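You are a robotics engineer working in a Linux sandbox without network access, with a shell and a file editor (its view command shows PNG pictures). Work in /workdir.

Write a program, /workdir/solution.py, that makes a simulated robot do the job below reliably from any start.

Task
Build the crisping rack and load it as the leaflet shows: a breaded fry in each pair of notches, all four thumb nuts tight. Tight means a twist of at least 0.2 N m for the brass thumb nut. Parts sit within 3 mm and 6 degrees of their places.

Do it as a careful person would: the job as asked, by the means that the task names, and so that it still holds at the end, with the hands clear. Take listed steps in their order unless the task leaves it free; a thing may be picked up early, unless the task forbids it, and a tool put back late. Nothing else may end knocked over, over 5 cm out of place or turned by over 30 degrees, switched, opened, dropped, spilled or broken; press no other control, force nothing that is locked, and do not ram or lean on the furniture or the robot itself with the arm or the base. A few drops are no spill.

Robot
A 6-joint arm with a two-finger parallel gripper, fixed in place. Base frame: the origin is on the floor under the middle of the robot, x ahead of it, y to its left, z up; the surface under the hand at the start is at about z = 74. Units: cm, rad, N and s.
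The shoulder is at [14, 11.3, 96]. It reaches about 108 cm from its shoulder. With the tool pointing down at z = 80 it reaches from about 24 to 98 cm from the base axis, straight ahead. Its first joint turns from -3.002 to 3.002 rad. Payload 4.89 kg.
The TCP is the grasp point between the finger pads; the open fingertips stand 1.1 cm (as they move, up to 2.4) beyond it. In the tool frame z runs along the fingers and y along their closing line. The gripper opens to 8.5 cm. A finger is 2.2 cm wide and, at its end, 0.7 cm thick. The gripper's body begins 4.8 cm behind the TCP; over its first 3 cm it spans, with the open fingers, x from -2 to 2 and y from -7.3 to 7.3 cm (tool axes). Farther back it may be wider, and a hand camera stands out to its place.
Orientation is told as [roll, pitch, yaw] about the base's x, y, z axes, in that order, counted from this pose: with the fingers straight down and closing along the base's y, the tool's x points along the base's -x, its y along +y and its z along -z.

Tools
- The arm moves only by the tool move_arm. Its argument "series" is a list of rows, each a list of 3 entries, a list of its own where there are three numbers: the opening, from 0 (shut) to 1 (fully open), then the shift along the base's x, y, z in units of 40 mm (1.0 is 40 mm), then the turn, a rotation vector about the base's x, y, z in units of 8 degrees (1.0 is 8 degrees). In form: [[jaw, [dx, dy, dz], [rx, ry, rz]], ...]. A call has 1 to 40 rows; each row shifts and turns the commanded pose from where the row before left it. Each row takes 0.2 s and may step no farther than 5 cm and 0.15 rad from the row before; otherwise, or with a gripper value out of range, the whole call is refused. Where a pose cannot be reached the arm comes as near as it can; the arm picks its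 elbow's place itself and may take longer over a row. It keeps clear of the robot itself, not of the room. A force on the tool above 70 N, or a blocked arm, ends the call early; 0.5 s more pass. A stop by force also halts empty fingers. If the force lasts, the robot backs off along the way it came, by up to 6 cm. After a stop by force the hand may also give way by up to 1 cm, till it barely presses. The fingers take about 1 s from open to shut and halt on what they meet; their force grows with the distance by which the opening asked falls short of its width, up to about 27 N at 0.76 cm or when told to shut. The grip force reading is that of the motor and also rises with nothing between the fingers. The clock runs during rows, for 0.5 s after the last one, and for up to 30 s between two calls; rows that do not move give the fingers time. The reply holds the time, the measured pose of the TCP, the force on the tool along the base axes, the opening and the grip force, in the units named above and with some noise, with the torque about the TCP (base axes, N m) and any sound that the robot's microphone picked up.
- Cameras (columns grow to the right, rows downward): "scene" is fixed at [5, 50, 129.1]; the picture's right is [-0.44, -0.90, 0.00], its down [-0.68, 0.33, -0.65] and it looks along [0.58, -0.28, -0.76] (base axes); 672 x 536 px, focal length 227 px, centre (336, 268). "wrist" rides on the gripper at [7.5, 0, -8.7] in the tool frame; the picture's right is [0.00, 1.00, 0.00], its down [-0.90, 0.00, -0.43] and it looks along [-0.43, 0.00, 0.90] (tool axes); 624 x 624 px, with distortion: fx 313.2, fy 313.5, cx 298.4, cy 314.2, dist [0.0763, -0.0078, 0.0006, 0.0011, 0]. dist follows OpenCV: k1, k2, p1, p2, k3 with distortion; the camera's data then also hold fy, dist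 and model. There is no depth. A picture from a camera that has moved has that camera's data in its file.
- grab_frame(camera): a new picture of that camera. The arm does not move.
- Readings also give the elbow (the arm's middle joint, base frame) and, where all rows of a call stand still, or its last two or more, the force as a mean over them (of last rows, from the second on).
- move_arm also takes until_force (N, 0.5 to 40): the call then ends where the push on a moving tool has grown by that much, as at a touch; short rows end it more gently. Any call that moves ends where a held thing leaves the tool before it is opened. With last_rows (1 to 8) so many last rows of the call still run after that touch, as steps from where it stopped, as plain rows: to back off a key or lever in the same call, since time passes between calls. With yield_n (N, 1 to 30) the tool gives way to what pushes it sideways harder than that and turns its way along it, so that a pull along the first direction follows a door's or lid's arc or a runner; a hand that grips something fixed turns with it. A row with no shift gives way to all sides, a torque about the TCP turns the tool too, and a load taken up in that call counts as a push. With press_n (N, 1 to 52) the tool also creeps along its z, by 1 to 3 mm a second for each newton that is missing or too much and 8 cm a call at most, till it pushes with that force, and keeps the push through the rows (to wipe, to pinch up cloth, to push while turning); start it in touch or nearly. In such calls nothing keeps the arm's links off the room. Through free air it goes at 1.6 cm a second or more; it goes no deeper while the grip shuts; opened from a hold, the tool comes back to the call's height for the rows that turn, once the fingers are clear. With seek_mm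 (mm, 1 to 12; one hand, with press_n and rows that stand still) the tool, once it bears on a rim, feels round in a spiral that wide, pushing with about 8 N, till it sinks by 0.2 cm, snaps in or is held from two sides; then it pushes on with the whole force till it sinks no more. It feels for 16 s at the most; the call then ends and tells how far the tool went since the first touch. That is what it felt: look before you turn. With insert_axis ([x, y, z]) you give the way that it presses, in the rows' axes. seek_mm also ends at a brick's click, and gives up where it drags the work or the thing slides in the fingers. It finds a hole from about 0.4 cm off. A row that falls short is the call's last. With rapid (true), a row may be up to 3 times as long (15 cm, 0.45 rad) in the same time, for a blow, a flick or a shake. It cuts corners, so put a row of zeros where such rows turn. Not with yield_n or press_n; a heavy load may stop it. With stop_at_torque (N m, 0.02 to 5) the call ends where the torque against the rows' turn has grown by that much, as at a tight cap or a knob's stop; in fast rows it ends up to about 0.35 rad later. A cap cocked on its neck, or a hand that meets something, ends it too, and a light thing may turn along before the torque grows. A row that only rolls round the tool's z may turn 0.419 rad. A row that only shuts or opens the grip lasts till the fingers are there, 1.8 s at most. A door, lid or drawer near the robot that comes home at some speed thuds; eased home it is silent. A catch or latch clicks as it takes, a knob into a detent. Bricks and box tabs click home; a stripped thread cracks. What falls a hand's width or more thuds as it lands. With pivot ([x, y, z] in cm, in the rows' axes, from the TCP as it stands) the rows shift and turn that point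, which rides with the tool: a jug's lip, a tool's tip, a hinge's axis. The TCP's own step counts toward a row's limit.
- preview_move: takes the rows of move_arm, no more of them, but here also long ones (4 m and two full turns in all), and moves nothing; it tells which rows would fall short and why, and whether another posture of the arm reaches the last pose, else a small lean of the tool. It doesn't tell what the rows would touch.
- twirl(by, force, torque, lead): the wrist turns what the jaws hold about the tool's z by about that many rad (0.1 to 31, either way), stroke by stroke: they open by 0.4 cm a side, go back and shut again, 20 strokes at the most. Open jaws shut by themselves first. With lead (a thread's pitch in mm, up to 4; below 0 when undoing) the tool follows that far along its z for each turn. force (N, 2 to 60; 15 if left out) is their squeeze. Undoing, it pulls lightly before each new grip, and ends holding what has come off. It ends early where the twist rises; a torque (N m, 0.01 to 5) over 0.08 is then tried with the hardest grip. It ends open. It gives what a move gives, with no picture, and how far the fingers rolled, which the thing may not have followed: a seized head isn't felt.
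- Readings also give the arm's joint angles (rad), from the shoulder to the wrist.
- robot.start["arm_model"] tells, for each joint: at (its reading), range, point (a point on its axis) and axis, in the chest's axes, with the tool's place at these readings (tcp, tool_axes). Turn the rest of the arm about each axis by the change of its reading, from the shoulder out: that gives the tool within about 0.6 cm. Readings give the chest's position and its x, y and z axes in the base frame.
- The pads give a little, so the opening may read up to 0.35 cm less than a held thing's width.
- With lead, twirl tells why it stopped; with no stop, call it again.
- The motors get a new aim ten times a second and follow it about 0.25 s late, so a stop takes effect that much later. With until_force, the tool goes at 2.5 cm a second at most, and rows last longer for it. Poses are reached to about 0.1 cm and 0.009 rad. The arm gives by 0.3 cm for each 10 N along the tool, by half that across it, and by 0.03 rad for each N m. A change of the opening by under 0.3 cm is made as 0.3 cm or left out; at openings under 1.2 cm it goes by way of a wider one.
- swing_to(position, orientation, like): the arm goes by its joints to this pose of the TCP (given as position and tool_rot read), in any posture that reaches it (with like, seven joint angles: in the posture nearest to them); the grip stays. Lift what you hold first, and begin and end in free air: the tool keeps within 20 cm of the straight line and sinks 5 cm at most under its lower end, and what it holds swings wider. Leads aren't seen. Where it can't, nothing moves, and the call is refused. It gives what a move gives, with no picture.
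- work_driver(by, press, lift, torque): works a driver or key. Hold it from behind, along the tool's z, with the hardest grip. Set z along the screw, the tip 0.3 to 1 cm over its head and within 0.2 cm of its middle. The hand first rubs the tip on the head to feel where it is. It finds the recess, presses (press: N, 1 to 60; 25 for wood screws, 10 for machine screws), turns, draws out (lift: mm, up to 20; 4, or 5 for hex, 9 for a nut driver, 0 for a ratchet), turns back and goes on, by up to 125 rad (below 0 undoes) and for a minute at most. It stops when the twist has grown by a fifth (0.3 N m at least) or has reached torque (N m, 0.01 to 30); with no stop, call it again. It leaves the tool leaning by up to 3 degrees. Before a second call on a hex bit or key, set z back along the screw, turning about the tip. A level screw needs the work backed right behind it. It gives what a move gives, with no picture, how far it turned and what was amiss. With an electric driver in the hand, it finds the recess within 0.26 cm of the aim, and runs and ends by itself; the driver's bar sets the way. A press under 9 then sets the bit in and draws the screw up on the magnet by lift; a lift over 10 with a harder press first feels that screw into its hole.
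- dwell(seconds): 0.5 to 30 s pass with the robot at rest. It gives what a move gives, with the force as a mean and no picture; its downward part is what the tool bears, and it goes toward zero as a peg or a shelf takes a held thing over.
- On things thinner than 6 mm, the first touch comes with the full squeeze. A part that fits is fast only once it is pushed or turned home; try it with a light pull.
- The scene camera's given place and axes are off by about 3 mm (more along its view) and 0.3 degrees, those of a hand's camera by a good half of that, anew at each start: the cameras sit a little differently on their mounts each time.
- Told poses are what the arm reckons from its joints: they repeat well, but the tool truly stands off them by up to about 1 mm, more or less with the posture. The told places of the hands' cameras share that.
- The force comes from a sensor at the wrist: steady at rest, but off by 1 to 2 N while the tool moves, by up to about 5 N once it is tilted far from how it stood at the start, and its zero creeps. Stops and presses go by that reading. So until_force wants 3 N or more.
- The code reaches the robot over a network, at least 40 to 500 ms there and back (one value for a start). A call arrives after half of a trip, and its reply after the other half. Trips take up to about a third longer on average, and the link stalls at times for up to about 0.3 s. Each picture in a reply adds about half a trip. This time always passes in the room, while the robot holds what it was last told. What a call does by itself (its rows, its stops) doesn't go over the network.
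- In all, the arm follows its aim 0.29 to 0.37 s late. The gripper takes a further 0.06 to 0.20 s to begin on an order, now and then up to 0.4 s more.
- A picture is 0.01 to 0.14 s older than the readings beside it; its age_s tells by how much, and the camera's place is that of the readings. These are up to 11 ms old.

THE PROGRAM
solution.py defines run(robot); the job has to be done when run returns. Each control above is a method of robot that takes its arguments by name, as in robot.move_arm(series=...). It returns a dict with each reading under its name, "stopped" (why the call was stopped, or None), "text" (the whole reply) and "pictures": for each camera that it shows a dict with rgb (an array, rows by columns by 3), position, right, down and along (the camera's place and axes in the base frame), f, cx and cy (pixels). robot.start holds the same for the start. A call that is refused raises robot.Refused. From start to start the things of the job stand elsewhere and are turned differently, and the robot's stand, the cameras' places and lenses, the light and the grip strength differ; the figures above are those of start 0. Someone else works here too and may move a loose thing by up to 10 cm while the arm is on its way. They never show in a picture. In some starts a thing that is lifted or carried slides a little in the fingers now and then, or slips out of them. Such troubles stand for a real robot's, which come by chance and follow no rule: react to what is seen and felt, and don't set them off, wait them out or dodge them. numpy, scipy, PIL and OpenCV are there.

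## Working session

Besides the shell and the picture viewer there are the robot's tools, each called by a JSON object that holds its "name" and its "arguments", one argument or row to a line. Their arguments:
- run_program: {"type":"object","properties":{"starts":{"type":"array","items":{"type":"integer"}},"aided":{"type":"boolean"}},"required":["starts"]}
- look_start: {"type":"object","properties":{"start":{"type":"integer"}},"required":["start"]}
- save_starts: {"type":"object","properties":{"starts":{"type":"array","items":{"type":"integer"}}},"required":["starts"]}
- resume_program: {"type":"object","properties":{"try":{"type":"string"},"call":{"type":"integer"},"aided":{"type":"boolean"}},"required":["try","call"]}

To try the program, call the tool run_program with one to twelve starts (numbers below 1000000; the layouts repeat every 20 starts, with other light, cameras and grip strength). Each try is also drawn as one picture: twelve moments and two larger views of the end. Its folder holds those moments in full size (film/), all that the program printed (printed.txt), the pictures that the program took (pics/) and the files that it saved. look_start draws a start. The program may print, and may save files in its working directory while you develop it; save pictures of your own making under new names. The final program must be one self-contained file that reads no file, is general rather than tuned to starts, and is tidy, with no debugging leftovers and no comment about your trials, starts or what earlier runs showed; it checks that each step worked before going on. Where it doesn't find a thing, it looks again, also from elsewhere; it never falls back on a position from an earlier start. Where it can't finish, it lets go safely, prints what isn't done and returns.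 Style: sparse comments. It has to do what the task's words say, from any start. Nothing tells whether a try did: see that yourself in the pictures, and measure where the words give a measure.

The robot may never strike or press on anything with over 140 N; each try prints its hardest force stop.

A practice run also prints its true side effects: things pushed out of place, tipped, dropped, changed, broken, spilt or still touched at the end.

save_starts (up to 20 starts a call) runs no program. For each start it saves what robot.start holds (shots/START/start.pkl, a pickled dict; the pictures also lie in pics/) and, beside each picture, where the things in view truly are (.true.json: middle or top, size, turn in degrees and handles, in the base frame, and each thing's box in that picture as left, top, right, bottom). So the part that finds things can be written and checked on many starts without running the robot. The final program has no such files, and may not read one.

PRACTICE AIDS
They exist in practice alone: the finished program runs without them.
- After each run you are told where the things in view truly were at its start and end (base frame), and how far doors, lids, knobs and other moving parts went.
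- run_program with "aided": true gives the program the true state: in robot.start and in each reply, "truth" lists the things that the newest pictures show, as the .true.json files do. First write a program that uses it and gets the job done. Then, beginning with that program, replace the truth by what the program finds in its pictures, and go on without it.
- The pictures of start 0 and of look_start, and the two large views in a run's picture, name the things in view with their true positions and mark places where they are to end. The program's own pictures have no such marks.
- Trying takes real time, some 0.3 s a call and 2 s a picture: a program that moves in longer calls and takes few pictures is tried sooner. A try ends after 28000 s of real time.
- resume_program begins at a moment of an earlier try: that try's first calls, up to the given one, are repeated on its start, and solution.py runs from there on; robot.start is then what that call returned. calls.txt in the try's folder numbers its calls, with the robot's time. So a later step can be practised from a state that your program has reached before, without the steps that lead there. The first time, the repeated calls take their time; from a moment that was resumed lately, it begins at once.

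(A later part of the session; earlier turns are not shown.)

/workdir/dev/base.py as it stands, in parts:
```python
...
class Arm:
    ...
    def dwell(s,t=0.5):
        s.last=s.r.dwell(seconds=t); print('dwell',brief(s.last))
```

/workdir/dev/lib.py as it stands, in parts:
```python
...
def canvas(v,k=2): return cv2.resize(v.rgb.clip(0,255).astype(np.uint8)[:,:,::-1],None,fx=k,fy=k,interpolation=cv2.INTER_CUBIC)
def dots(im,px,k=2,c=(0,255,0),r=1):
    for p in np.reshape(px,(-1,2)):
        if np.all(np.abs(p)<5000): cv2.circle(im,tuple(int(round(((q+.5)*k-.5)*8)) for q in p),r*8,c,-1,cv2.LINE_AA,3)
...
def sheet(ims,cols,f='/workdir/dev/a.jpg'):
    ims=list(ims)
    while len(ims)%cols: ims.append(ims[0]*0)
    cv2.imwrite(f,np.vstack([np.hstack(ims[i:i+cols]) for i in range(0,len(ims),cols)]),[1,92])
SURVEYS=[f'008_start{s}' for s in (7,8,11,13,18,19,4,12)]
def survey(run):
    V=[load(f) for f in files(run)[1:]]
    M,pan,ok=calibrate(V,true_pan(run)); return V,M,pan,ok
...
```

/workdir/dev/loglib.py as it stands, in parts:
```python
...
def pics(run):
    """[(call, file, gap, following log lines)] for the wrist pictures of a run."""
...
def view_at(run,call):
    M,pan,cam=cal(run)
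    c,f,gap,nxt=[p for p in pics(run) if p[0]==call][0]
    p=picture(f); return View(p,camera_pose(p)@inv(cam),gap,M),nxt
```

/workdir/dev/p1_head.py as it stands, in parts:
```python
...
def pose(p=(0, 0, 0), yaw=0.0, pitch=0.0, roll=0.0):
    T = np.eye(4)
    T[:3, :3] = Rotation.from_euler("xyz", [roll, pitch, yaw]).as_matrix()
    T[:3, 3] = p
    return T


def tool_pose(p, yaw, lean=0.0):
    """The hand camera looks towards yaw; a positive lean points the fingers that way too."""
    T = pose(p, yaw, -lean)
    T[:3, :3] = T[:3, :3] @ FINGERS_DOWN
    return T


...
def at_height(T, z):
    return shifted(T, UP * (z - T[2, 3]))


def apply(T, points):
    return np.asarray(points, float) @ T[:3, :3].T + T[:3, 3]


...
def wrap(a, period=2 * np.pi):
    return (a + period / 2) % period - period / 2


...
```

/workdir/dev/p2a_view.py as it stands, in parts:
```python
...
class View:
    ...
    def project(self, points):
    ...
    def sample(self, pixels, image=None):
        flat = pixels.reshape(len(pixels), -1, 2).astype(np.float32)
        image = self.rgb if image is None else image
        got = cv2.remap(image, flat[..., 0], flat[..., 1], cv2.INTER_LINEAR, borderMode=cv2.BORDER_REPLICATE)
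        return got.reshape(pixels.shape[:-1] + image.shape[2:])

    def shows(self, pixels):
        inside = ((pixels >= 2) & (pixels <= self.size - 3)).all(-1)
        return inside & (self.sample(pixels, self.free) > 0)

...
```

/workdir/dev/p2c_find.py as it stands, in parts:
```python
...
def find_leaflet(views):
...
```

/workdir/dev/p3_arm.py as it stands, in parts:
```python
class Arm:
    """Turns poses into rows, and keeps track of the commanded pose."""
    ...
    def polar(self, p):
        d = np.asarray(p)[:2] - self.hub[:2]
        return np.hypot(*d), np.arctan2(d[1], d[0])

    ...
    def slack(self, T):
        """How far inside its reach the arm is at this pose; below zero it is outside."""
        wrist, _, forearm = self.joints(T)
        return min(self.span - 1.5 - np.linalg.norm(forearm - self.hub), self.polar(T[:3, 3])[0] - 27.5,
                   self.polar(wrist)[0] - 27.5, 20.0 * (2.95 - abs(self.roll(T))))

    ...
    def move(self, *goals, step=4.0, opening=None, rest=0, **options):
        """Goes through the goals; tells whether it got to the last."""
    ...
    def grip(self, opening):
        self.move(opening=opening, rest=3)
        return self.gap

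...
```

{"name": "run_program", "arguments": {
  "starts": [19,19,19,19],
  "aided": true
}}

```text
start 19: the program ran to its end; ended at 166 s after 120 calls; force stops 0; side effects: none; picture: runs/016_start19/film.png
truly, at the start (base frame, cm): drip pan middle [58.1, -23.6, 79.6], turned -87.0 degrees; notched rail middle [41.9, 3.0, 74.9], turned -88.0 degrees; rack spacer middle [77.4, 18.3, 76.0], turned 41.0 degrees; notched rail middle [47.0, 5.5, 74.9], turned -91.0 degrees; rack spacer middle [66.2, -4.6, 76.0], turned -162.0 degrees; notched rail middle [51.8, 8.3, 74.9], turned 87.0 degrees; rack spacer middle [81.7, 4.9, 76.0], turned 34.0 degrees; notched rail middle [61.7, 7.1, 74.9], turned -89.0 degrees; rack spacer middle [37.0, 8.6, 76.0], turned -75.0 degrees; breaded fry middle [52.6, -50.8, 75.3], turned -93.0 degrees; breaded fry middle [52.1, -56.0, 75.3], turned -97.0 degrees; breaded fry middle [51.6, -61.1, 75.3], turned -94.0 degrees; breaded fry middle [51.2, -66.3, 75.3], turned -98.0 degrees; breaded fry middle [65.9, -52.0, 75.3], turned -96.0 degrees; breaded fry middle [65.5, -57.2, 75.3], turned -92.0 degrees; breaded fry middle [65.0, -62.3, 75.3], turned -97.0 degrees
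truly, at the end (base frame, cm): drip pan middle [58.1, -23.6, 79.6], turned -87.0 degrees; notched rail middle [41.9, 3.0, 74.9], turned -88.0 degrees; rack spacer middle [77.4, 18.3, 76.0], turned 41.0 degrees; notched rail middle [47.0, 5.5, 74.9], turned -91.0 degrees; rack spacer middle [66.2, -4.6, 76.0], turned -162.0 degrees; notched rail middle [51.8, 8.3, 74.9], turned 87.0 degrees; rack spacer middle [81.7, 4.9, 76.0], turned 34.0 degrees; notched rail middle [61.7, 7.1, 74.9], turned -89.0 degrees; rack spacer middle [37.0, 8.6, 76.0], turned -75.0 degrees; breaded fry middle [52.6, -50.9, 75.3], turned -93.0 degrees; breaded fry middle [52.1, -56.0, 75.3], turned -97.0 degrees; breaded fry middle [51.7, -61.1, 75.3], turned -93.0 degrees; breaded fry middle [51.3, -66.2, 75.3], turned -98.0 degrees; breaded fry middle [66.0, -52.0, 75.3], turned -95.0 degrees; breaded fry middle [65.4, -57.1, 75.3], turned -92.0 degrees; breaded fry middle [65.0, -62.4, 75.3], turned -97.0 degrees
```

```bash
cd /workdir; cat /tmp/exp3_*/log.txt; ls runs | tail -5
```

```text
plan 0
   2.2:2.56/0.0! 3.2:1.64/1.0 4.3:1.64/0.6 | 1.9:1.64/0.8 3.0:1.64/0.5 4.0:1.64/0.3 | 1.9:1.64/0.4 2.9:1.64/0.7 4.0:1.64/0.3 |
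   2.3:1.60/0.1! 3.4:1.60/0.0 4.5:1.60/0.1 | 1.9:1.60/0.0 2.9:1.60/0.0 4.0:1.60/0.1 | 1.9:1.60/0.1 3.0:1.60/0.1 4.0:1.60/0.0 |
   1.9:1.76/3.7 2.9:1.76/3.5 4.0:1.76/3.7 | 1.9:1.76/3.3 2.9:1.76/3.6 4.0:1.76/4.2 | 1.9:1.76/2.8 3.0:1.76/3.0 4.0:1.76/3.3 |
   2.0:1.76/4.4 3.1:1.76/3.2 4.1:1.76/2.8 | 1.8:1.76/3.7 2.9:1.76/3.9 3.9:1.76/3.4 | 1.9:1.76/3.3 2.9:1.76/3.4 4.0:1.76/3.2 |
   1.9:1.76/3.9 3.0:1.76/2.9 4.1:1.76/3.7 | 1.8:1.76/3.4 2.9:1.76/3.8 4.0:1.76/3.6 | 1.9:1.76/3.7 2.9:1.76/3.2 4.0:1.76/4.1 |
   2.7:2.12/1.2! 3.7:1.60/0.1 4.8:1.60/0.1 | 1.8:1.60/0.2 2.9:1.60/0.0 3.9:1.60/0.2 | 1.8:1.60/0.0 2.9:1.60/0.1 4.0:1.60/0.0 |
   1.8:1.76/4.5 2.9:1.76/4.6 4.0:1.76/4.5 | 1.9:1.76/3.5 3.0:1.76/4.3 4.0:1.76/3.4 | 1.9:1.76/3.5 2.9:1.76/3.5 4.0:1.76/4.1 |
014_start39
014_start4
014_start59
015_start19
016_start19
```

```bash
cd /workdir && cat > dev/exp4.py <<'E'

def run(robot):
    arm = Arm(robot); rng = np.random.default_rng(2)
    out = open('log.txt', 'w')
    T = robot.start['truth']
    if isinstance(T, dict): T = T.get('things') or [x for v in T.values() for x in (v.get('things', []) if isinstance(v, dict) else v)]
    fries = {tuple(t['centre']): t for t in T if 'fry' in t['name']}
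    fries = sorted(fries.values(), key=lambda t: arm.polar(t['centre'])[0])
    for t in fries:
        yaw = np.radians(t['yaw'] + 90); az = arm.polar(t['centre'])[1]
        yaw = az + wrap(yaw - az, np.pi)
        G = tool_pose(t['centre'][:2] + [77.17], yaw)
        if arm.slack(G) < 0: continue
        arm.move(at_height(arm.aim, max(arm.aim[2, 3], 82)), at_height(G, 82), opening=3.3); arm.move(G, step=2.0)
        res = []; state = np.zeros(4)
        kinds = ['first'] + list(rng.permutation(['lat', 'lat', 'along', 'along', 'yaw', 'yaw', 'rest', 'z', 'z', 'plain']))
        for kind in kinds:
            if kind == 'lat': state[1] = 0.4 - state[1]
            if kind == 'along': state[0] = 2.3 - state[0]
            if kind == 'yaw': state[3] = 0.07 - state[3]
            if kind == 'z': state[2] = 0.4 - state[2]
            if kind == 'rest': robot.dwell(seconds=10)
            P = G @ pose((state[0], state[1], -state[2]), state[3])
            arm.move(P)
            t0 = arm.reply['time']
            arm.grip(1.66)
            res.append('%s %.2f/%.1f%s(%.1f)' % (kind, arm.gap, arm.reply['grip_force'], '!' if arm.reply['stopped'] else '', arm.reply['time'] - t0))
            bad = arm.reply['stopped'] or arm.reply['grip_force'] > 8 or abs(arm.gap - 1.77) > 0.07
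            if bad: robot.dwell(seconds=1.5)
            arm.grip(3.3)
            if bad: res.append('FAIL'); break
        out.write('   ' + ' '.join(res) + '\n'); out.flush()
    arm.move(at_height(arm.aim, 95))
E
cat dev/p1_head.py dev/p3_arm.py dev/exp4.py > solution.py
```

```text
(no output)
```

{"name": "run_program", "arguments": {
  "starts": [19,39,4,11],
  "aided": true
}}

```text
start 19: the program ran to its end; ended at 426 s after 253 calls; force stops 0; side effects: none; picture: runs/017_start19/film.png
truly, at the start (base frame, cm): drip pan middle [58.1, -23.6, 79.6], turned -87.0 degrees; notched rail middle [41.9, 3.0, 74.9], turned -88.0 degrees; rack spacer middle [77.4, 18.3, 76.0], turned 41.0 degrees; notched rail middle [47.0, 5.5, 74.9], turned -91.0 degrees; rack spacer middle [66.2, -4.6, 76.0], turned -162.0 degrees; notched rail middle [51.8, 8.3, 74.9], turned 87.0 degrees; rack spacer middle [81.7, 4.9, 76.0], turned 34.0 degrees; notched rail middle [61.7, 7.1, 74.9], turned -89.0 degrees; rack spacer middle [37.0, 8.6, 76.0], turned -75.0 degrees; breaded fry middle [52.6, -50.8, 75.3], turned -93.0 degrees; breaded fry middle [52.1, -56.0, 75.3], turned -97.0 degrees; breaded fry middle [51.6, -61.1, 75.3], turned -94.0 degrees; breaded fry middle [51.2, -66.3, 75.3], turned -98.0 degrees; breaded fry middle [65.9, -52.0, 75.3], turned -96.0 degrees; breaded fry middle [65.5, -57.2, 75.3], turned -92.0 degrees; breaded fry middle [65.0, -62.3, 75.3], turned -97.0 degrees
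truly, at the end (base frame, cm): drip pan middle [58.1, -23.6, 79.6], turned -87.0 degrees; notched rail middle [41.9, 3.0, 74.9], turned -88.0 degrees; rack spacer middle [77.4, 18.3, 76.0], turned 41.0 degrees; notched rail middle [47.0, 5.5, 74.9], turned -91.0 degrees; rack spacer middle [66.2, -4.6, 76.0], turned -162.0 degrees; notched rail middle [51.8, 8.3, 74.9], turned 87.0 degrees; rack spacer middle [81.7, 4.9, 76.0], turned 34.0 degrees; notched rail middle [61.7, 7.1, 74.9], turned -89.0 degrees; rack spacer middle [37.0, 8.6, 76.0], turned -75.0 degrees; breaded fry middle [52.5, -50.8, 75.3], turned -93.0 degrees; breaded fry middle [52.0, -55.9, 75.3], turned -97.0 degrees; breaded fry middle [51.6, -61.1, 75.3], turned -94.0 degrees; breaded fry middle [51.3, -66.3, 75.3], turned -98.0 degrees; breaded fry middle [66.0, -52.1, 75.3], turned -96.0 degrees; breaded fry middle [65.5, -57.2, 75.3], turned -92.0 degrees; breaded fry middle [65.0, -62.3, 75.3], turned -97.0 degrees

start 39: the program ran to its end; ended at 447 s after 253 calls; force stops 0; side effects: none; picture: runs/017_start39/film.png
truly, at the start (base frame, cm): drip pan middle [58.1, -23.6, 79.6], turned -87.0 degrees; notched rail middle [41.9, 2.9, 74.9], turned -88.0 degrees; rack spacer middle [77.4, 18.3, 76.0], turned 41.0 degrees; notched rail middle [47.0, 5.5, 74.9], turned -91.0 degrees; rack spacer middle [66.2, -4.6, 76.0], turned -162.0 degrees; notched rail middle [51.8, 8.3, 74.9], turned 87.0 degrees; rack spacer middle [81.7, 4.9, 76.0], turned 34.0 degrees; notched rail middle [61.7, 7.0, 74.9], turned -89.0 degrees; rack spacer middle [37.0, 8.6, 76.0], turned -75.0 degrees; breaded fry middle [52.6, -50.8, 75.3], turned -93.0 degrees; breaded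 fry middle [52.1, -56.0, 75.3], turned -97.0 degrees; breaded fry middle [51.6, -61.2, 75.3], turned -94.0 degrees; breaded fry middle [51.2, -66.3, 75.3], turned -98.0 degrees; breaded fry middle [65.9, -52.0, 75.3], turned -96.0 degrees; breaded fry middle [65.4, -57.2, 75.3], turned -92.0 degrees; breaded fry middle [65.0, -62.4, 75.3], turned -97.0 degrees
truly, at the end (base frame, cm): drip pan middle [58.1, -23.6, 79.6], turned -87.0 degrees; notched rail middle [41.9, 2.9, 74.9], turned -88.0 degrees; rack spacer middle [77.4, 18.3, 76.0], turned 41.0 degrees; notched rail middle [47.0, 5.5, 74.9], turned -91.0 degrees; rack spacer middle [66.2, -4.6, 76.0], turned -162.0 degrees; notched rail middle [51.8, 8.3, 74.9], turned 87.0 degrees; rack spacer middle [81.7, 4.9, 76.0], turned 34.0 degrees; notched rail middle [61.7, 7.0, 74.9], turned -89.0 degrees; breaded fry middle [52.6, -50.8, 75.3], turned -93.0 degrees; breaded fry middle [52.1, -56.0, 75.3], turned -97.0 degrees; breaded fry middle [51.6, -61.2, 75.3], turned -94.0 degrees; breaded fry middle [51.2, -66.3, 75.3], turned -98.0 degrees; breaded fry middle [65.9, -52.0, 75.3], turned -96.0 degrees; breaded fry middle [65.5, -57.2, 75.3], turned -92.0 degrees; breaded fry middle [65.1, -62.4, 75.3], turned -97.0 degrees; breaded fry middle [64.5, -67.5, 75.3], turned -94.0 degrees

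start 4: the program ran to its end; ended at 533 s after 253 calls; force stops 0; side effects: none; picture: runs/017_start4/film.png
truly, at the start (base frame, cm): drip pan middle [47.8, 27.6, 79.6], turned -41.0 degrees; notched rail middle [16.2, 41.8, 74.9], turned -48.0 degrees; rack spacer middle [8.9, 40.0, 76.0], turned -132.0 degrees; notched rail middle [31.1, 64.9, 74.9], turned 84.0 degrees; rack spacer middle [34.7, 51.3, 76.0], turned -30.0 degrees; notched rail middle [21.8, 45.7, 74.9], turned -53.0 degrees; rack spacer middle [13.2, 37.8, 76.0], turned -76.0 degrees; notched rail middle [25.9, 51.3, 74.9], turned -46.0 degrees; rack spacer middle [27.7, 29.6, 76.0], turned 171.0 degrees; breaded fry middle [58.1, -2.6, 75.3], turned -38.0 degrees; breaded fry middle [62.1, -5.9, 75.3], turned -42.0 degrees; breaded fry middle [66.1, -9.2, 75.3], turned -39.0 degrees; breaded fry middle [70.1, -12.5, 75.3], turned -43.0 degrees; breaded fry middle [66.6, 7.8, 75.3], turned -41.0 degrees; breaded fry middle [70.6, 4.4, 75.3], turned -37.0 degrees; breaded fry middle [74.6, 1.1, 75.3], turned -42.0 degrees
truly, at the end (base frame, cm): drip pan middle [47.8, 27.6, 79.6], turned -41.0 degrees; notched rail middle [16.2, 41.8, 74.9], turned -48.0 degrees; rack spacer middle [8.9, 40.0, 76.0], turned -132.0 degrees; notched rail middle [31.1, 64.9, 74.9], turned 84.0 degrees; rack spacer middle [34.7, 51.3, 76.0], turned -30.0 degrees; notched rail middle [21.8, 45.7, 74.9], turned -53.0 degrees; rack spacer middle [13.2, 37.8, 76.0], turned -76.0 degrees; notched rail middle [25.9, 51.3, 74.9], turned -46.0 degrees; rack spacer middle [27.7, 29.6, 76.0], turned 171.0 degrees; breaded fry middle [58.1, -2.6, 75.3], turned -38.0 degrees; breaded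 fry middle [62.1, -5.9, 75.3], turned -42.0 degrees; breaded fry middle [66.1, -9.2, 75.3], turned -39.0 degrees; breaded fry middle [70.2, -12.4, 75.3], turned -43.0 degrees; breaded fry middle [66.7, 7.8, 75.3], turned -41.0 degrees; breaded fry middle [70.6, 4.5, 75.3], turned -37.0 degrees; breaded fry middle [74.7, 1.2, 75.3], turned -42.0 degrees

start 11: the program ran to its end; ended at 376 s after 223 calls; force stops 0; side effects: none; picture: runs/017_start11/film.png
truly, at the start (base frame, cm): drip pan middle [51.7, 17.7, 79.6], turned -138.0 degrees; notched rail middle [19.3, 30.7, 74.9], turned -44.0 degrees; rack spacer middle [32.6, 61.6, 76.0], turned 53.0 degrees; notched rail middle [20.3, 38.5, 74.9], turned -43.0 degrees; rack spacer middle [52.1, 42.1, 76.0], turned -62.0 degrees; notched rail middle [28.6, 39.9, 74.9], turned -48.0 degrees; rack spacer middle [59.8, 42.1, 76.0], turned 142.0 degrees; notched rail middle [34.8, 45.0, 74.9], turned -58.0 degrees; rack spacer middle [53.6, 55.8, 76.0], turned -57.0 degrees; breaded fry middle [56.1, -1.0, 75.3], turned -46.0 degrees; breaded fry middle [59.6, -4.8, 75.3], turned -50.0 degrees; breaded fry middle [63.1, -8.7, 75.3], turned -47.0 degrees; breaded fry middle [66.6, -12.6, 75.3], turned -51.0 degrees; breaded fry middle [66.1, 8.0, 75.3], turned -49.0 degrees; breaded fry middle [69.6, 4.1, 75.3], turned -45.0 degrees; breaded fry middle [73.1, 0.3, 75.3], turned -50.0 degrees
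truly, at the end (base frame, cm): drip pan middle [51.7, 17.7, 79.6], turned -138.0 degrees; notched rail middle [19.3, 30.7, 74.9], turned -44.0 degrees; rack spacer middle [32.6, 61.6, 76.0], turned 53.0 degrees; notched rail middle [20.3, 38.5, 74.9], turned -43.0 degrees; rack spacer middle [52.1, 42.1, 76.0], turned -62.0 degrees; notched rail middle [28.6, 39.9, 74.9], turned -48.0 degrees; rack spacer middle [59.8, 42.1, 76.0], turned 142.0 degrees; notched rail middle [34.8, 45.0, 74.9], turned -58.0 degrees; rack spacer middle [53.6, 55.8, 76.0], turned -57.0 degrees; breaded fry middle [56.1, -0.9, 75.3], turned -46.0 degrees; breaded fry middle [59.6, -4.8, 75.3], turned -50.0 degrees; breaded fry middle [63.2, -8.7, 75.3], turned -47.0 degrees; breaded fry middle [66.6, -12.6, 75.3], turned -51.0 degrees; breaded fry middle [66.2, 8.1, 75.3], turned -49.0 degrees; breaded fry middle [69.7, 4.2, 75.3], turned -45.0 degrees; breaded fry middle [73.1, 0.2, 75.3], turned -50.0 degrees
```

```bash
cd /workdir; for s in 19 39 4 11; do echo == $s; cat runs/017_start$s/log.txt; done
```

```text
== 19
   first 1.76/3.4(1.6) along 1.76/2.8(1.6) lat 1.76/3.3(1.7) z 1.76/3.1(1.7) rest 1.76/3.8(1.7) plain 1.76/3.3(1.4) yaw 1.76/3.0(1.7) along 1.76/3.4(1.7) yaw 1.76/3.5(1.7) z 1.76/4.1(1.7) lat 1.76/4.0(1.5)
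   first 1.76/3.5(1.7) along 1.76/3.2(1.7) plain 1.76/3.6(1.7) yaw 1.76/3.8(1.7) yaw 1.76/3.8(1.7) rest 1.76/3.9(1.7) z 1.76/3.2(1.7) z 1.76/3.0(1.7) lat 1.76/3.3(1.7) along 1.76/3.6(1.7) lat 1.76/3.4(1.7)
   first 1.76/3.4(1.8) lat 1.76/3.2(1.7) yaw 1.76/3.4(1.7) along 1.76/3.6(1.6) along 1.76/3.5(1.6) z 1.76/3.8(1.6) rest 1.76/3.2(1.7) lat 1.76/3.6(1.7) yaw 1.76/3.6(1.5) plain 1.76/3.7(1.7) z 1.76/3.5(1.7)
   first 1.76/3.1(1.7) yaw 1.76/3.7(1.7) yaw 1.76/3.1(1.7) z 1.76/3.1(1.6) rest 1.76/4.0(1.7) along 1.76/3.6(1.7) lat 1.76/3.5(1.7) z 1.76/3.6(1.7) along 1.76/3.2(1.5) plain 1.76/3.6(1.7) lat 1.76/3.3(1.7)
   first 1.76/3.4(1.7) z 1.76/3.7(1.6) lat 1.76/3.4(1.6) plain 1.76/3.7(1.7) rest 1.76/3.7(1.5) yaw 1.76/3.5(1.9) yaw 1.76/3.1(1.6) along 1.76/3.8(1.6) along 1.76/3.2(1.6) z 1.76/3.1(1.6) lat 1.76/3.5(1.7)
   first 1.76/3.4(1.6) z 1.76/3.3(1.6) along 1.76/3.2(1.7) lat 1.76/3.5(1.7) rest 1.76/3.7(1.6) lat 1.76/3.6(1.6) along 1.76/3.6(1.7) z 1.76/3.0(1.7) plain 1.76/3.1(1.7) yaw 1.76/3.6(1.7) yaw 1.76/3.5(1.7)
   first 1.76/3.1(1.5) along 1.76/3.7(1.7) plain 1.76/3.7(1.8) z 1.76/4.3(1.6) z 1.76/3.6(1.6) along 1.76/3.6(1.6) yaw 1.76/3.5(1.6) lat 1.76/3.6(1.6) yaw 1.76/3.6(1.6) lat 1.76/3.1(1.7) rest 1.76/3.6(1.7)
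== 39
   first 1.76/3.2(1.8) along 1.76/3.9(1.7) lat 1.76/3.4(2.1) z 1.76/3.4(1.8) rest 1.76/3.1(1.6) plain 1.76/3.0(1.7) yaw 1.76/2.8(1.9) along 1.76/3.5(1.7) yaw 1.76/3.2(1.8) z 1.76/3.7(1.8) lat 1.76/3.2(1.7)
   first 1.76/3.0(1.8) along 1.76/3.2(1.7) plain 1.76/3.5(1.8) yaw 1.76/3.2(1.6) yaw 1.76/3.1(1.7) rest 1.76/3.2(1.7) z 1.76/2.6(2.2) z 1.76/3.3(1.8) lat 1.76/3.5(1.8) along 1.76/3.0(1.7) lat 1.76/3.4(1.7)
   first 1.76/3.3(1.8) lat 1.76/3.7(1.6) yaw 1.76/3.1(1.5) along 1.76/3.0(1.7) along 1.76/3.4(1.8) z 1.76/3.0(1.7) rest 1.76/3.0(1.7) lat 1.76/3.3(1.8) yaw 1.76/3.2(1.8) plain 1.76/3.5(1.7) z 1.76/3.3(1.8)
   first 1.76/2.9(1.8) yaw 1.76/2.9(1.8) yaw 1.76/3.8(1.7) z 1.76/3.7(1.7) rest 1.76/2.9(1.6) along 1.76/3.5(1.5) lat 1.76/3.7(1.7) z 1.76/3.9(1.8) along 1.76/2.9(1.8) plain 1.76/3.6(1.7) lat 1.76/3.9(1.7)
   first 1.76/3.2(1.7) z 1.76/3.3(1.8) lat 1.76/3.1(1.8) plain 1.76/3.2(1.7) rest 1.76/3.8(1.8) yaw 1.76/2.8(1.8) yaw 1.76/3.7(1.7) along 1.76/3.1(1.7) along 1.76/3.3(2.2) z 1.76/3.1(1.8) lat 1.76/3.2(1.7)
   first 1.76/3.3(1.7) z 1.76/3.2(1.8) along 1.76/3.5(1.8) lat 1.76/3.8(1.8) rest 1.76/3.3(1.7) lat 1.76/3.7(1.8) along 1.76/3.3(1.8) z 1.76/3.0(1.7) plain 1.76/3.1(1.5) yaw 1.76/3.6(1.9) yaw 1.76/3.9(1.8)
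   first 1.76/3.2(1.8) along 1.76/3.9(2.0) plain 1.76/3.0(1.7) z 1.76/3.5(1.8) z 1.76/3.6(1.6) along 1.76/3.0(1.8) yaw 1.76/3.3(1.7) lat 1.76/3.1(1.7) yaw 1.76/2.7(2.0) lat 1.76/3.5(1.7) rest 1.76/2.8(1.7)
== 4
   first 1.76/3.2(2.1) along 1.76/2.7(2.1) lat 1.76/2.1(2.1) z 1.76/2.7(2.1) rest 1.76/2.5(2.1) plain 1.76/2.4(2.1) yaw 1.76/2.1(2.1) along 1.76/2.4(2.1) yaw 1.76/2.7(2.1) z 1.76/2.5(2.1) lat 1.76/2.3(2.1)
   first 1.76/2.1(2.1) along 1.76/2.3(2.1) plain 1.76/2.6(2.1) yaw 1.76/2.0(2.1) yaw 1.76/2.0(2.1) rest 1.76/1.9(2.1) z 1.76/2.1(2.1) z 1.76/2.3(2.2) lat 1.76/1.8(2.1) along 1.76/2.3(2.1) lat 1.76/1.9(2.1)
   first 1.76/3.0(1.9) lat 1.76/2.8(1.9) yaw 1.76/2.5(2.1) along 1.76/2.8(2.1) along 1.76/2.8(2.1) z 1.76/2.5(2.1) rest 1.76/1.7(2.1) lat 1.76/2.4(2.2) yaw 1.76/2.1(2.1) plain 1.76/1.8(2.1) z 1.76/2.6(2.1)
   first 1.76/2.5(1.9) yaw 1.76/2.2(2.1) yaw 1.76/2.5(2.1) z 1.76/2.7(2.1) rest 1.76/2.1(2.1) along 1.76/2.6(2.1) lat 1.76/2.6(2.1) z 1.76/2.6(2.1) along 1.76/2.5(2.2) plain 1.76/2.2(2.1) lat 1.76/2.2(2.1)
   first 1.76/2.5(2.0) z 1.76/2.3(2.1) lat 1.76/2.2(2.1) plain 1.76/2.8(2.1) rest 1.76/2.2(2.1) yaw 1.76/2.3(2.2) yaw 1.76/2.8(2.1) along 1.76/1.8(2.2) along 1.76/2.0(2.1) z 1.76/2.7(2.1) lat 1.76/1.7(2.1)
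   first 1.76/2.0(2.1) z 1.76/2.2(2.1) along 1.76/2.1(2.1) lat 1.76/1.2(2.1) rest 1.76/2.5(2.2) lat 1.76/2.1(2.1) along 1.76/1.8(2.1) z 1.76/2.4(2.1) plain 1.76/2.4(2.1) yaw 1.76/1.9(2.1) yaw 1.76/2.2(2.1)
   first 1.76/2.2(2.1) along 1.76/2.2(2.1) plain 1.76/2.2(2.1) z 1.76/2.7(2.1) z 1.76/2.6(2.1) along 1.76/2.0(2.1) yaw 1.76/2.3(2.1) lat 1.76/2.3(2.1) yaw 1.76/2.3(2.1) lat 1.76/2.2(2.1) rest 1.76/2.8(2.1)
== 11
   first 1.68/0.1!(1.8) FAIL
   first 1.77/2.9(1.7) along 1.77/3.1(1.5) plain 1.77/2.3(1.7) yaw 1.77/2.7(1.7) yaw 1.77/2.2(1.6) rest 1.77/2.6(1.6) z 1.77/2.8(1.7) z 1.77/3.1(1.7) lat 1.77/2.5(1.5) along 1.77/2.6(1.7) lat 1.77/2.4(1.7)
   first 1.77/3.1(1.7) lat 1.77/2.6(1.5) yaw 1.77/2.8(1.7) along 1.77/2.9(1.7) along 1.77/2.2(1.6) z 1.77/2.8(1.7) rest 1.77/2.8(1.7) lat 1.77/2.6(1.7) yaw 1.77/3.1(1.7) plain 1.77/2.4(1.7) z 1.77/2.7(1.6)
   first 1.77/2.6(1.6) yaw 1.77/2.7(1.7) yaw 1.77/2.6(1.5) z 1.77/2.5(1.7) rest 1.77/2.8(1.7) along 1.77/2.5(1.6) lat 1.77/3.0(1.7) z 1.77/3.0(1.7) along 1.77/3.2(1.7) plain 1.77/2.3(1.7) lat 1.77/2.7(1.6)
   first 1.77/2.2(1.7) z 1.77/2.3(1.6) lat 1.77/2.6(1.7) plain 1.77/2.9(1.6) rest 1.77/2.6(1.5) yaw 1.77/2.6(1.7) yaw 1.77/2.2(1.5) along 1.77/3.3(1.6) along 1.77/3.3(1.7) z 1.77/2.2(1.6) lat 1.77/3.1(1.7)
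   first 1.77/2.5(1.7) z 1.77/2.6(1.7) along 1.77/2.3(1.7) lat 1.77/3.0(1.7) rest 1.77/2.6(1.7) lat 1.77/2.9(1.7) along 1.77/2.5(1.7) z 1.77/2.2(1.7) plain 1.77/2.7(1.6) yaw 1.77/2.8(1.6) yaw 1.77/2.7(1.7)
   first 1.77/2.5(1.7) along 1.77/2.4(1.6) plain 1.77/2.3(1.5) z 1.77/3.1(1.8) z 1.77/2.8(1.7) along 1.77/3.0(1.6) yaw 1.77/2.8(1.7) lat 1.77/2.8(1.6) yaw 1.77/2.9(2.1) lat 1.77/2.5(1.7) rest 1.77/2.3(1.7)
```

```bash
cd /workdir && cat dev/lib.py dev/loglib.py dev/t17.py dev/t11.py; cat dev/digest.py; ls runs
```

```text
import glob, json, pickle, sys, time, os
import numpy as np, cv2
np.set_printoptions(precision=3,suppress=True,linewidth=170)
for _f in sorted(glob.glob('/workdir/dev/p[12]*.py')): exec(compile(open(_f).read(),_f,'exec'))
def picture(f):
    d=json.load(open(f.replace('.png','.json'))); d['rgb']=cv2.imread(f)[:,:,::-1].copy(); return d
def files(run): return sorted(glob.glob(f'/workdir/runs/{run}/pics/*_wrist.png'),key=lambda f:int(f.split('/')[-1].split('_')[0]))
_s=pickle.load(open('/workdir/shots/0/start.pkl','rb'))
_T=pose(_s['position'],*_s['tool_rot'][::-1]); _T[:3,:3]=_T[:3,:3]@FINGERS_DOWN
CAM=inv(_T)@camera_pose(_s['pictures']['wrist'])
def load(f,gap=8.5,mount=np.eye(4)):
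    p=picture(f); return View(p,camera_pose(p)@inv(CAM),gap,mount)
def truth(run): return json.load(open(f'/workdir/runs/{run}/truth.json'))
def true_pan(run):
    t=[t for t in truth(run) if t['name']=='drip pan'][0]; return pose(t['centre'][:2]+[74.0],np.radians(t['yaw']))
def canvas(v,k=2): return cv2.resize(v.rgb.clip(0,255).astype(np.uint8)[:,:,::-1],None,fx=k,fy=k,interpolation=cv2.INTER_CUBIC)
def dots(im,px,k=2,c=(0,255,0),r=1):
    for p in np.reshape(px,(-1,2)):
        if np.all(np.abs(p)<5000): cv2.circle(im,tuple(int(round(((q+.5)*k-.5)*8)) for q in p),r*8,c,-1,cv2.LINE_AA,3)
def draw(im,v,outlines,T,k=2,c=(0,255,0),r=1):
    for o in outlines:
        P=o.trace(v,T)[0]
        if len(P): dots(im,v.project(apply(T,P)),k,c,r)
def sheet(ims,cols,f='/workdir/dev/a.jpg'):
    ims=list(ims)
    while len(ims)%cols: ims.append(ims[0]*0)
    cv2.imwrite(f,np.vstack([np.hstack(ims[i:i+cols]) for i in range(0,len(ims),cols)]),[1,92])
SURVEYS=[f'008_start{s}' for s in (7,8,11,13,18,19,4,12)]
def survey(run):
    V=[load(f) for f in files(run)[1:]]
    M,pan,ok=calibrate(V,true_pan(run)); return V,M,pan,ok
def true_things(run,name):
    return [pose(t['centre'],np.radians(t['yaw']+(90 if 'fry' in name else 0))) for t in truth(run) if t['name']==name]
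import re
def pics(run):
    """[(call, file, gap, following log lines)] for the wrist pictures of a run."""
    L=open(f'/workdir/runs/{run}/log.txt').read().split('\n'); F=files(run)[1:]; out=[]; gap=8.5
    for i,l in enumerate(L):
        m=re.search(r' gap ([\d.]+)',l)
        if m and '#' in l: gap=float(m[1])
        m=re.match(r' *#(\d+) picture wrist',l)
        if m:
            nxt=[]
            for x in L[i+1:]:
                if x.strip().startswith('#'): break
                nxt.append(x.strip())
            out.append((int(m[1]),F[len(out)] if len(out)<len(F) else None,gap,nxt))
    return out
def parse(s,tool=False):
    v=[float(x) for x in s.strip('<>').replace('|',' ').split()]
    T=pose(v[:3],v[5],v[4],v[3])
    if tool: T[:3,:3]=T[:3,:3]@FINGERS_DOWN
    return T
def poses(l): return re.findall(r'<-?\d[^<>]*\|[^<>]*>',l)
def cal(run): return pickle.load(open(f'/workdir/runs/{run}/cal.pkl','rb'))
def view_at(run,call):
    M,pan,cam=cal(run)
    c,f,gap,nxt=[p for p in pics(run) if p[0]==call][0]
    p=picture(f); return View(p,camera_pose(p)@inv(cam),gap,M),nxt
exec(open('/workdir/dev/lib.py').read()); exec(open('/workdir/dev/loglib.py').read())
run='012_start11'
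P=pics(run); V=[view_at(run,p[0])[0] for p in P[:9]]
L=find_leaflet(V); print(L.ends,L.lean,apply(inv(L.frame),[53.6,55.8,76]))
ims=[]
for v in (V[0],V[8]):
    im=canvas(v,1); dots(im,v.project(L.points[:960][(np.arange(960)%24==0)|(np.arange(960)<24)|(np.arange(960)>=936)]),1); ims.append(im)
sheet(ims,2)
exec(open('/workdir/dev/lib.py').read())
for k in range(20):
    st=pickle.load(open(f'shots/{k}/start.pkl','rb'))
    t=json.load(open(glob.glob(f'shots/{k}/pics/*scene*.true.json')[0])); t=t if isinstance(t,list) else t['things']
    p=[x for x in t if x['name']=='drip pan'][0]
    t0=time.time(); T=find_pan(View(st['pictures']['scene']))
    print(k,st['position'],st['tool_rot'],None if T is None else (round(apart(T[:3,3],p['centre']),2),round(np.degrees(wrap(yaw_of(T)-np.radians(p['yaw']),np.pi)),1)),round(time.time()-t0,2))
for run in SURVEYS:
    V,M,pan,ok=survey(run); L=find_leaflet(V)
    P=[find_pan(v) for v in V]; print(run,'pan',[None if p is None else round(apart(p[:3,3],pan[:3,3]),2) for p in P],L.front,np.round(L.ends,1),round(np.degrees(L.lean)),L.hides(L.frame[:3,3]-L.front),L.hides(L.frame[:3,3]+L.front))
import sys,re,glob,numpy as np
for d in sorted(sum([glob.glob(f'/workdir/runs/{a}*') for a in sys.argv[1:]],[])):
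    L=open(d+'/log.txt').read().split('\n'); print('==',d.split('/')[-1], re.sub(r'(\.\d)\d+',r'\1',L[-2][:150]))
    kind='';call='';S={};G=[];tw=[];cur=[]
    def say(x): print('  ',call,kind,x[:150])
    for i,l in enumerate(L):
        s=l.strip()
        m=re.match(r'#(\d+)',s)
        if m: call=m[0]
        m=re.match(r'> fill (\w+)',s)
        if m: kind=m[1]
        if s.startswith('mount'): print('  ',s[:60], re.sub(r'.*leaflet','leaflet',s), '| found', ''.join(sorted(x.strip()[0] for x in L[i+1:i+25] if re.match(r' +(rail|fry|spacer|thumb nut)<',x))))
        if 'left the tool' in s: say('DROP '+s[s.index('['):][:22]+re.search(r'in row \d+',s)[0] if 'in row' in s else 'DROP '+s)
        elif 'out of reach' in s or 'blocked' in s or 'sound' in s or 'heard' in s or 'above 70' in s: say(s[s.index('['):s.index(']')+1]+s[s.index(' gap'):][14:])
        if re.match(r'< (pick|place|thread_on|lay|check|tighten|search) -> False|< line_up -> None|> (put_back|stand_up|search)|= close_in.*None',s): say(s[:90])
        if s.startswith('> spot_pan') and kind: say(s)
        if s.startswith('Traceback') or 'Error' in s or s.startswith('KEYS'): say(s)
        m=re.match(r'= see_held view -> (\w+) sup ([\d.]+) .* held <(\S+) (\S+) (\S+)\|(\S+) (\S+)',s)
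        if m:
            S.setdefault('held '+kind,[]).append(float(m[2])); z0=dict(rail=1.82,fry=1.87,spacer=1.82,thumb=1.99)[kind]
            if m[1]=='False' or abs(float(m[3]))>0.2 or abs(float(m[5])-z0)>0.22 or abs(float(m[7]))>0.04: say('held x %s dz %.2f pitch %s sup %s'%(m[3],float(m[5])-z0,m[7],m[2]))
        m=re.match(r'= seated view (\w+).* -> \((\w+) (.*)\) sup ([\d.]+)',s)
        if m:
            S.setdefault('seat '+m[1],[]).append(float(m[4]))
            if m[2]!='True': say('seated False '+m[1]+' '+m[3]+' '+m[4])
        if s.startswith('= follow_pan view -> False'): say(s[:60])
        m=re.search(r'gap (1\.[5-9]\d*) ([\d.]+)',s)
        if m and kind=='fry' and 'move_arm 3 ' in s: G.append(float(m[2]))
        m=re.search(r'fingers rolled: (\S+)',s)
        if m: cur.append(float(m[1]))
        if s.startswith('< tighten') and cur: tw.append('%.0f/%d'%(sum(cur),len(cur))); cur=[]
    print('  ',' '.join('%s %.2f'%(k,min(v)) for k,v in S.items()),'| fry grip',(min(G),max(G)) if G else '',tw)
002_start1
003_start0
004_start0
005_start0
006_start0
007_start0
008_start11
008_start12
008_start13
008_start18
008_start19
008_start4
008_start7
008_start8
009_start4
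010_start0
011_start4
012_start11
012_start13
012_start19
012_start7
013_start11
013_start19
013_start39
013_start4
014_start19
014_start39
014_start4
014_start59
015_start19
016_start19
017_start11
017_start19
017_start39
017_start4
```

```bash
cd /workdir && cat > dev/t21.py <<'E'
exec(open('/workdir/dev/lib.py').read()); exec(open('/workdir/dev/loglib.py').read())
ims=[]
def ends_profile(L,V):
    xs=np.arange(L.ends[0]-3,L.ends[1]-L.WIDTH+3,0.2)
    s=np.linspace(0.03,0.97,30)[:,None]*L.HEIGHT*np.array([0,np.sin(L.lean),np.cos(L.lean)])
    score=np.zeros((2,len(xs)))
    for v in V:
        for e,(off,out) in enumerate(((0,-1),(L.WIDTH,1))):
            a,b=(v.project(apply(L.frame,s[None]+(xs+off+d*out)[:,None,None]*[1,0,0])) for d in (-0.35,0.35))
            i,o=v.sample(a)@LIGHT,v.sample(b)@LIGHT
            score[e]+=(((i-o)/(i+o+30)).clip(-0.1,0.2)*(v.shows(a)&v.shows(b))).sum(1)
    return xs,score
for run in SURVEYS+['012_start11','012_start7']:
    if run.startswith('008'): V,M,pan,ok=survey(run)
    else: V=[view_at(run,p[0])[0] for p in pics(run)[:9]]
    L=find_leaflet(V); xs,sc=ends_profile(L,V); t=sc.sum(0); x=xs[t.argmax()]
    print(run,np.round(L.ends,1),'best %.1f'%x,'left %.1f (%.1f) right %.1f (%.1f)'%(xs[sc[0].argmax()],sc[0].max(),xs[sc[1].argmax()],sc[1].max()),'tot %.1f second %.1f'%(t.max(),t[np.abs(xs-x)>1].max()),'lean',round(np.degrees(L.lean),1))
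    s=np.linspace(0,1,30)[:,None]*L.HEIGHT*np.array([0,np.sin(L.lean),np.cos(L.lean)])
    P=apply(L.frame,np.r_[s+[x,0,0],s+[x+42,0,0],np.linspace(x,x+42,40)[:,None]*[1,0,0]])
    v=max(V,key=lambda v:v.shows(v.project(P)).sum())
    im=canvas(v,1); dots(im,v.project(P),1); ims.append(cv2.resize(im,None,fx=.6,fy=.6,interpolation=cv2.INTER_AREA))
sheet(ims,5)
E
python3 dev/t21.py
```

```text
008_start7 [-16.6  29.6] best -13.8 left -13.6 (5.8) right -13.8 (2.7) tot 8.5 second 1.0 lean 30.2
008_start8 [-28.   16.2] best -27.0 left -27.0 (10.0) right -27.0 (13.6) tot 23.6 second 2.5 lean 29.5
008_start11 [-22.4  23.4] best -19.8 left -19.8 (12.8) right -19.8 (4.3) tot 17.1 second 1.5 lean 30.8
008_start13 [-25.3  20.7] best -22.3 left -22.3 (14.3) right -22.3 (7.6) tot 21.9 second 2.3 lean 30.7
008_start18 [-23.5  22. ] best -21.1 left -21.1 (12.2) right -21.1 (9.1) tot 21.3 second 3.7 lean 30.3
008_start19 [-23.3  22.3] best -20.7 left -20.7 (15.9) right -20.9 (11.2) tot 27.1 second 2.4 lean 30.3
008_start4 [-25.9  19.7] best -23.3 left -23.5 (12.2) right -23.3 (12.2) tot 24.4 second 2.6 lean 30.3
008_start12 [-17.8  29.2] best -13.8 left -14.2 (8.2) right -13.8 (5.5) tot 13.4 second 1.3 lean 30.3
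012_start11 [-23.6  19.9] best -19.6 left -19.8 (12.6) right -19.6 (5.5) tot 18.1 second 2.1 lean 29.6
012_start7 [-20.9  28.4] best -14.9 left -14.9 (5.6) right -23.3 (2.9) tot 7.9 second 2.9 lean 30.2
```

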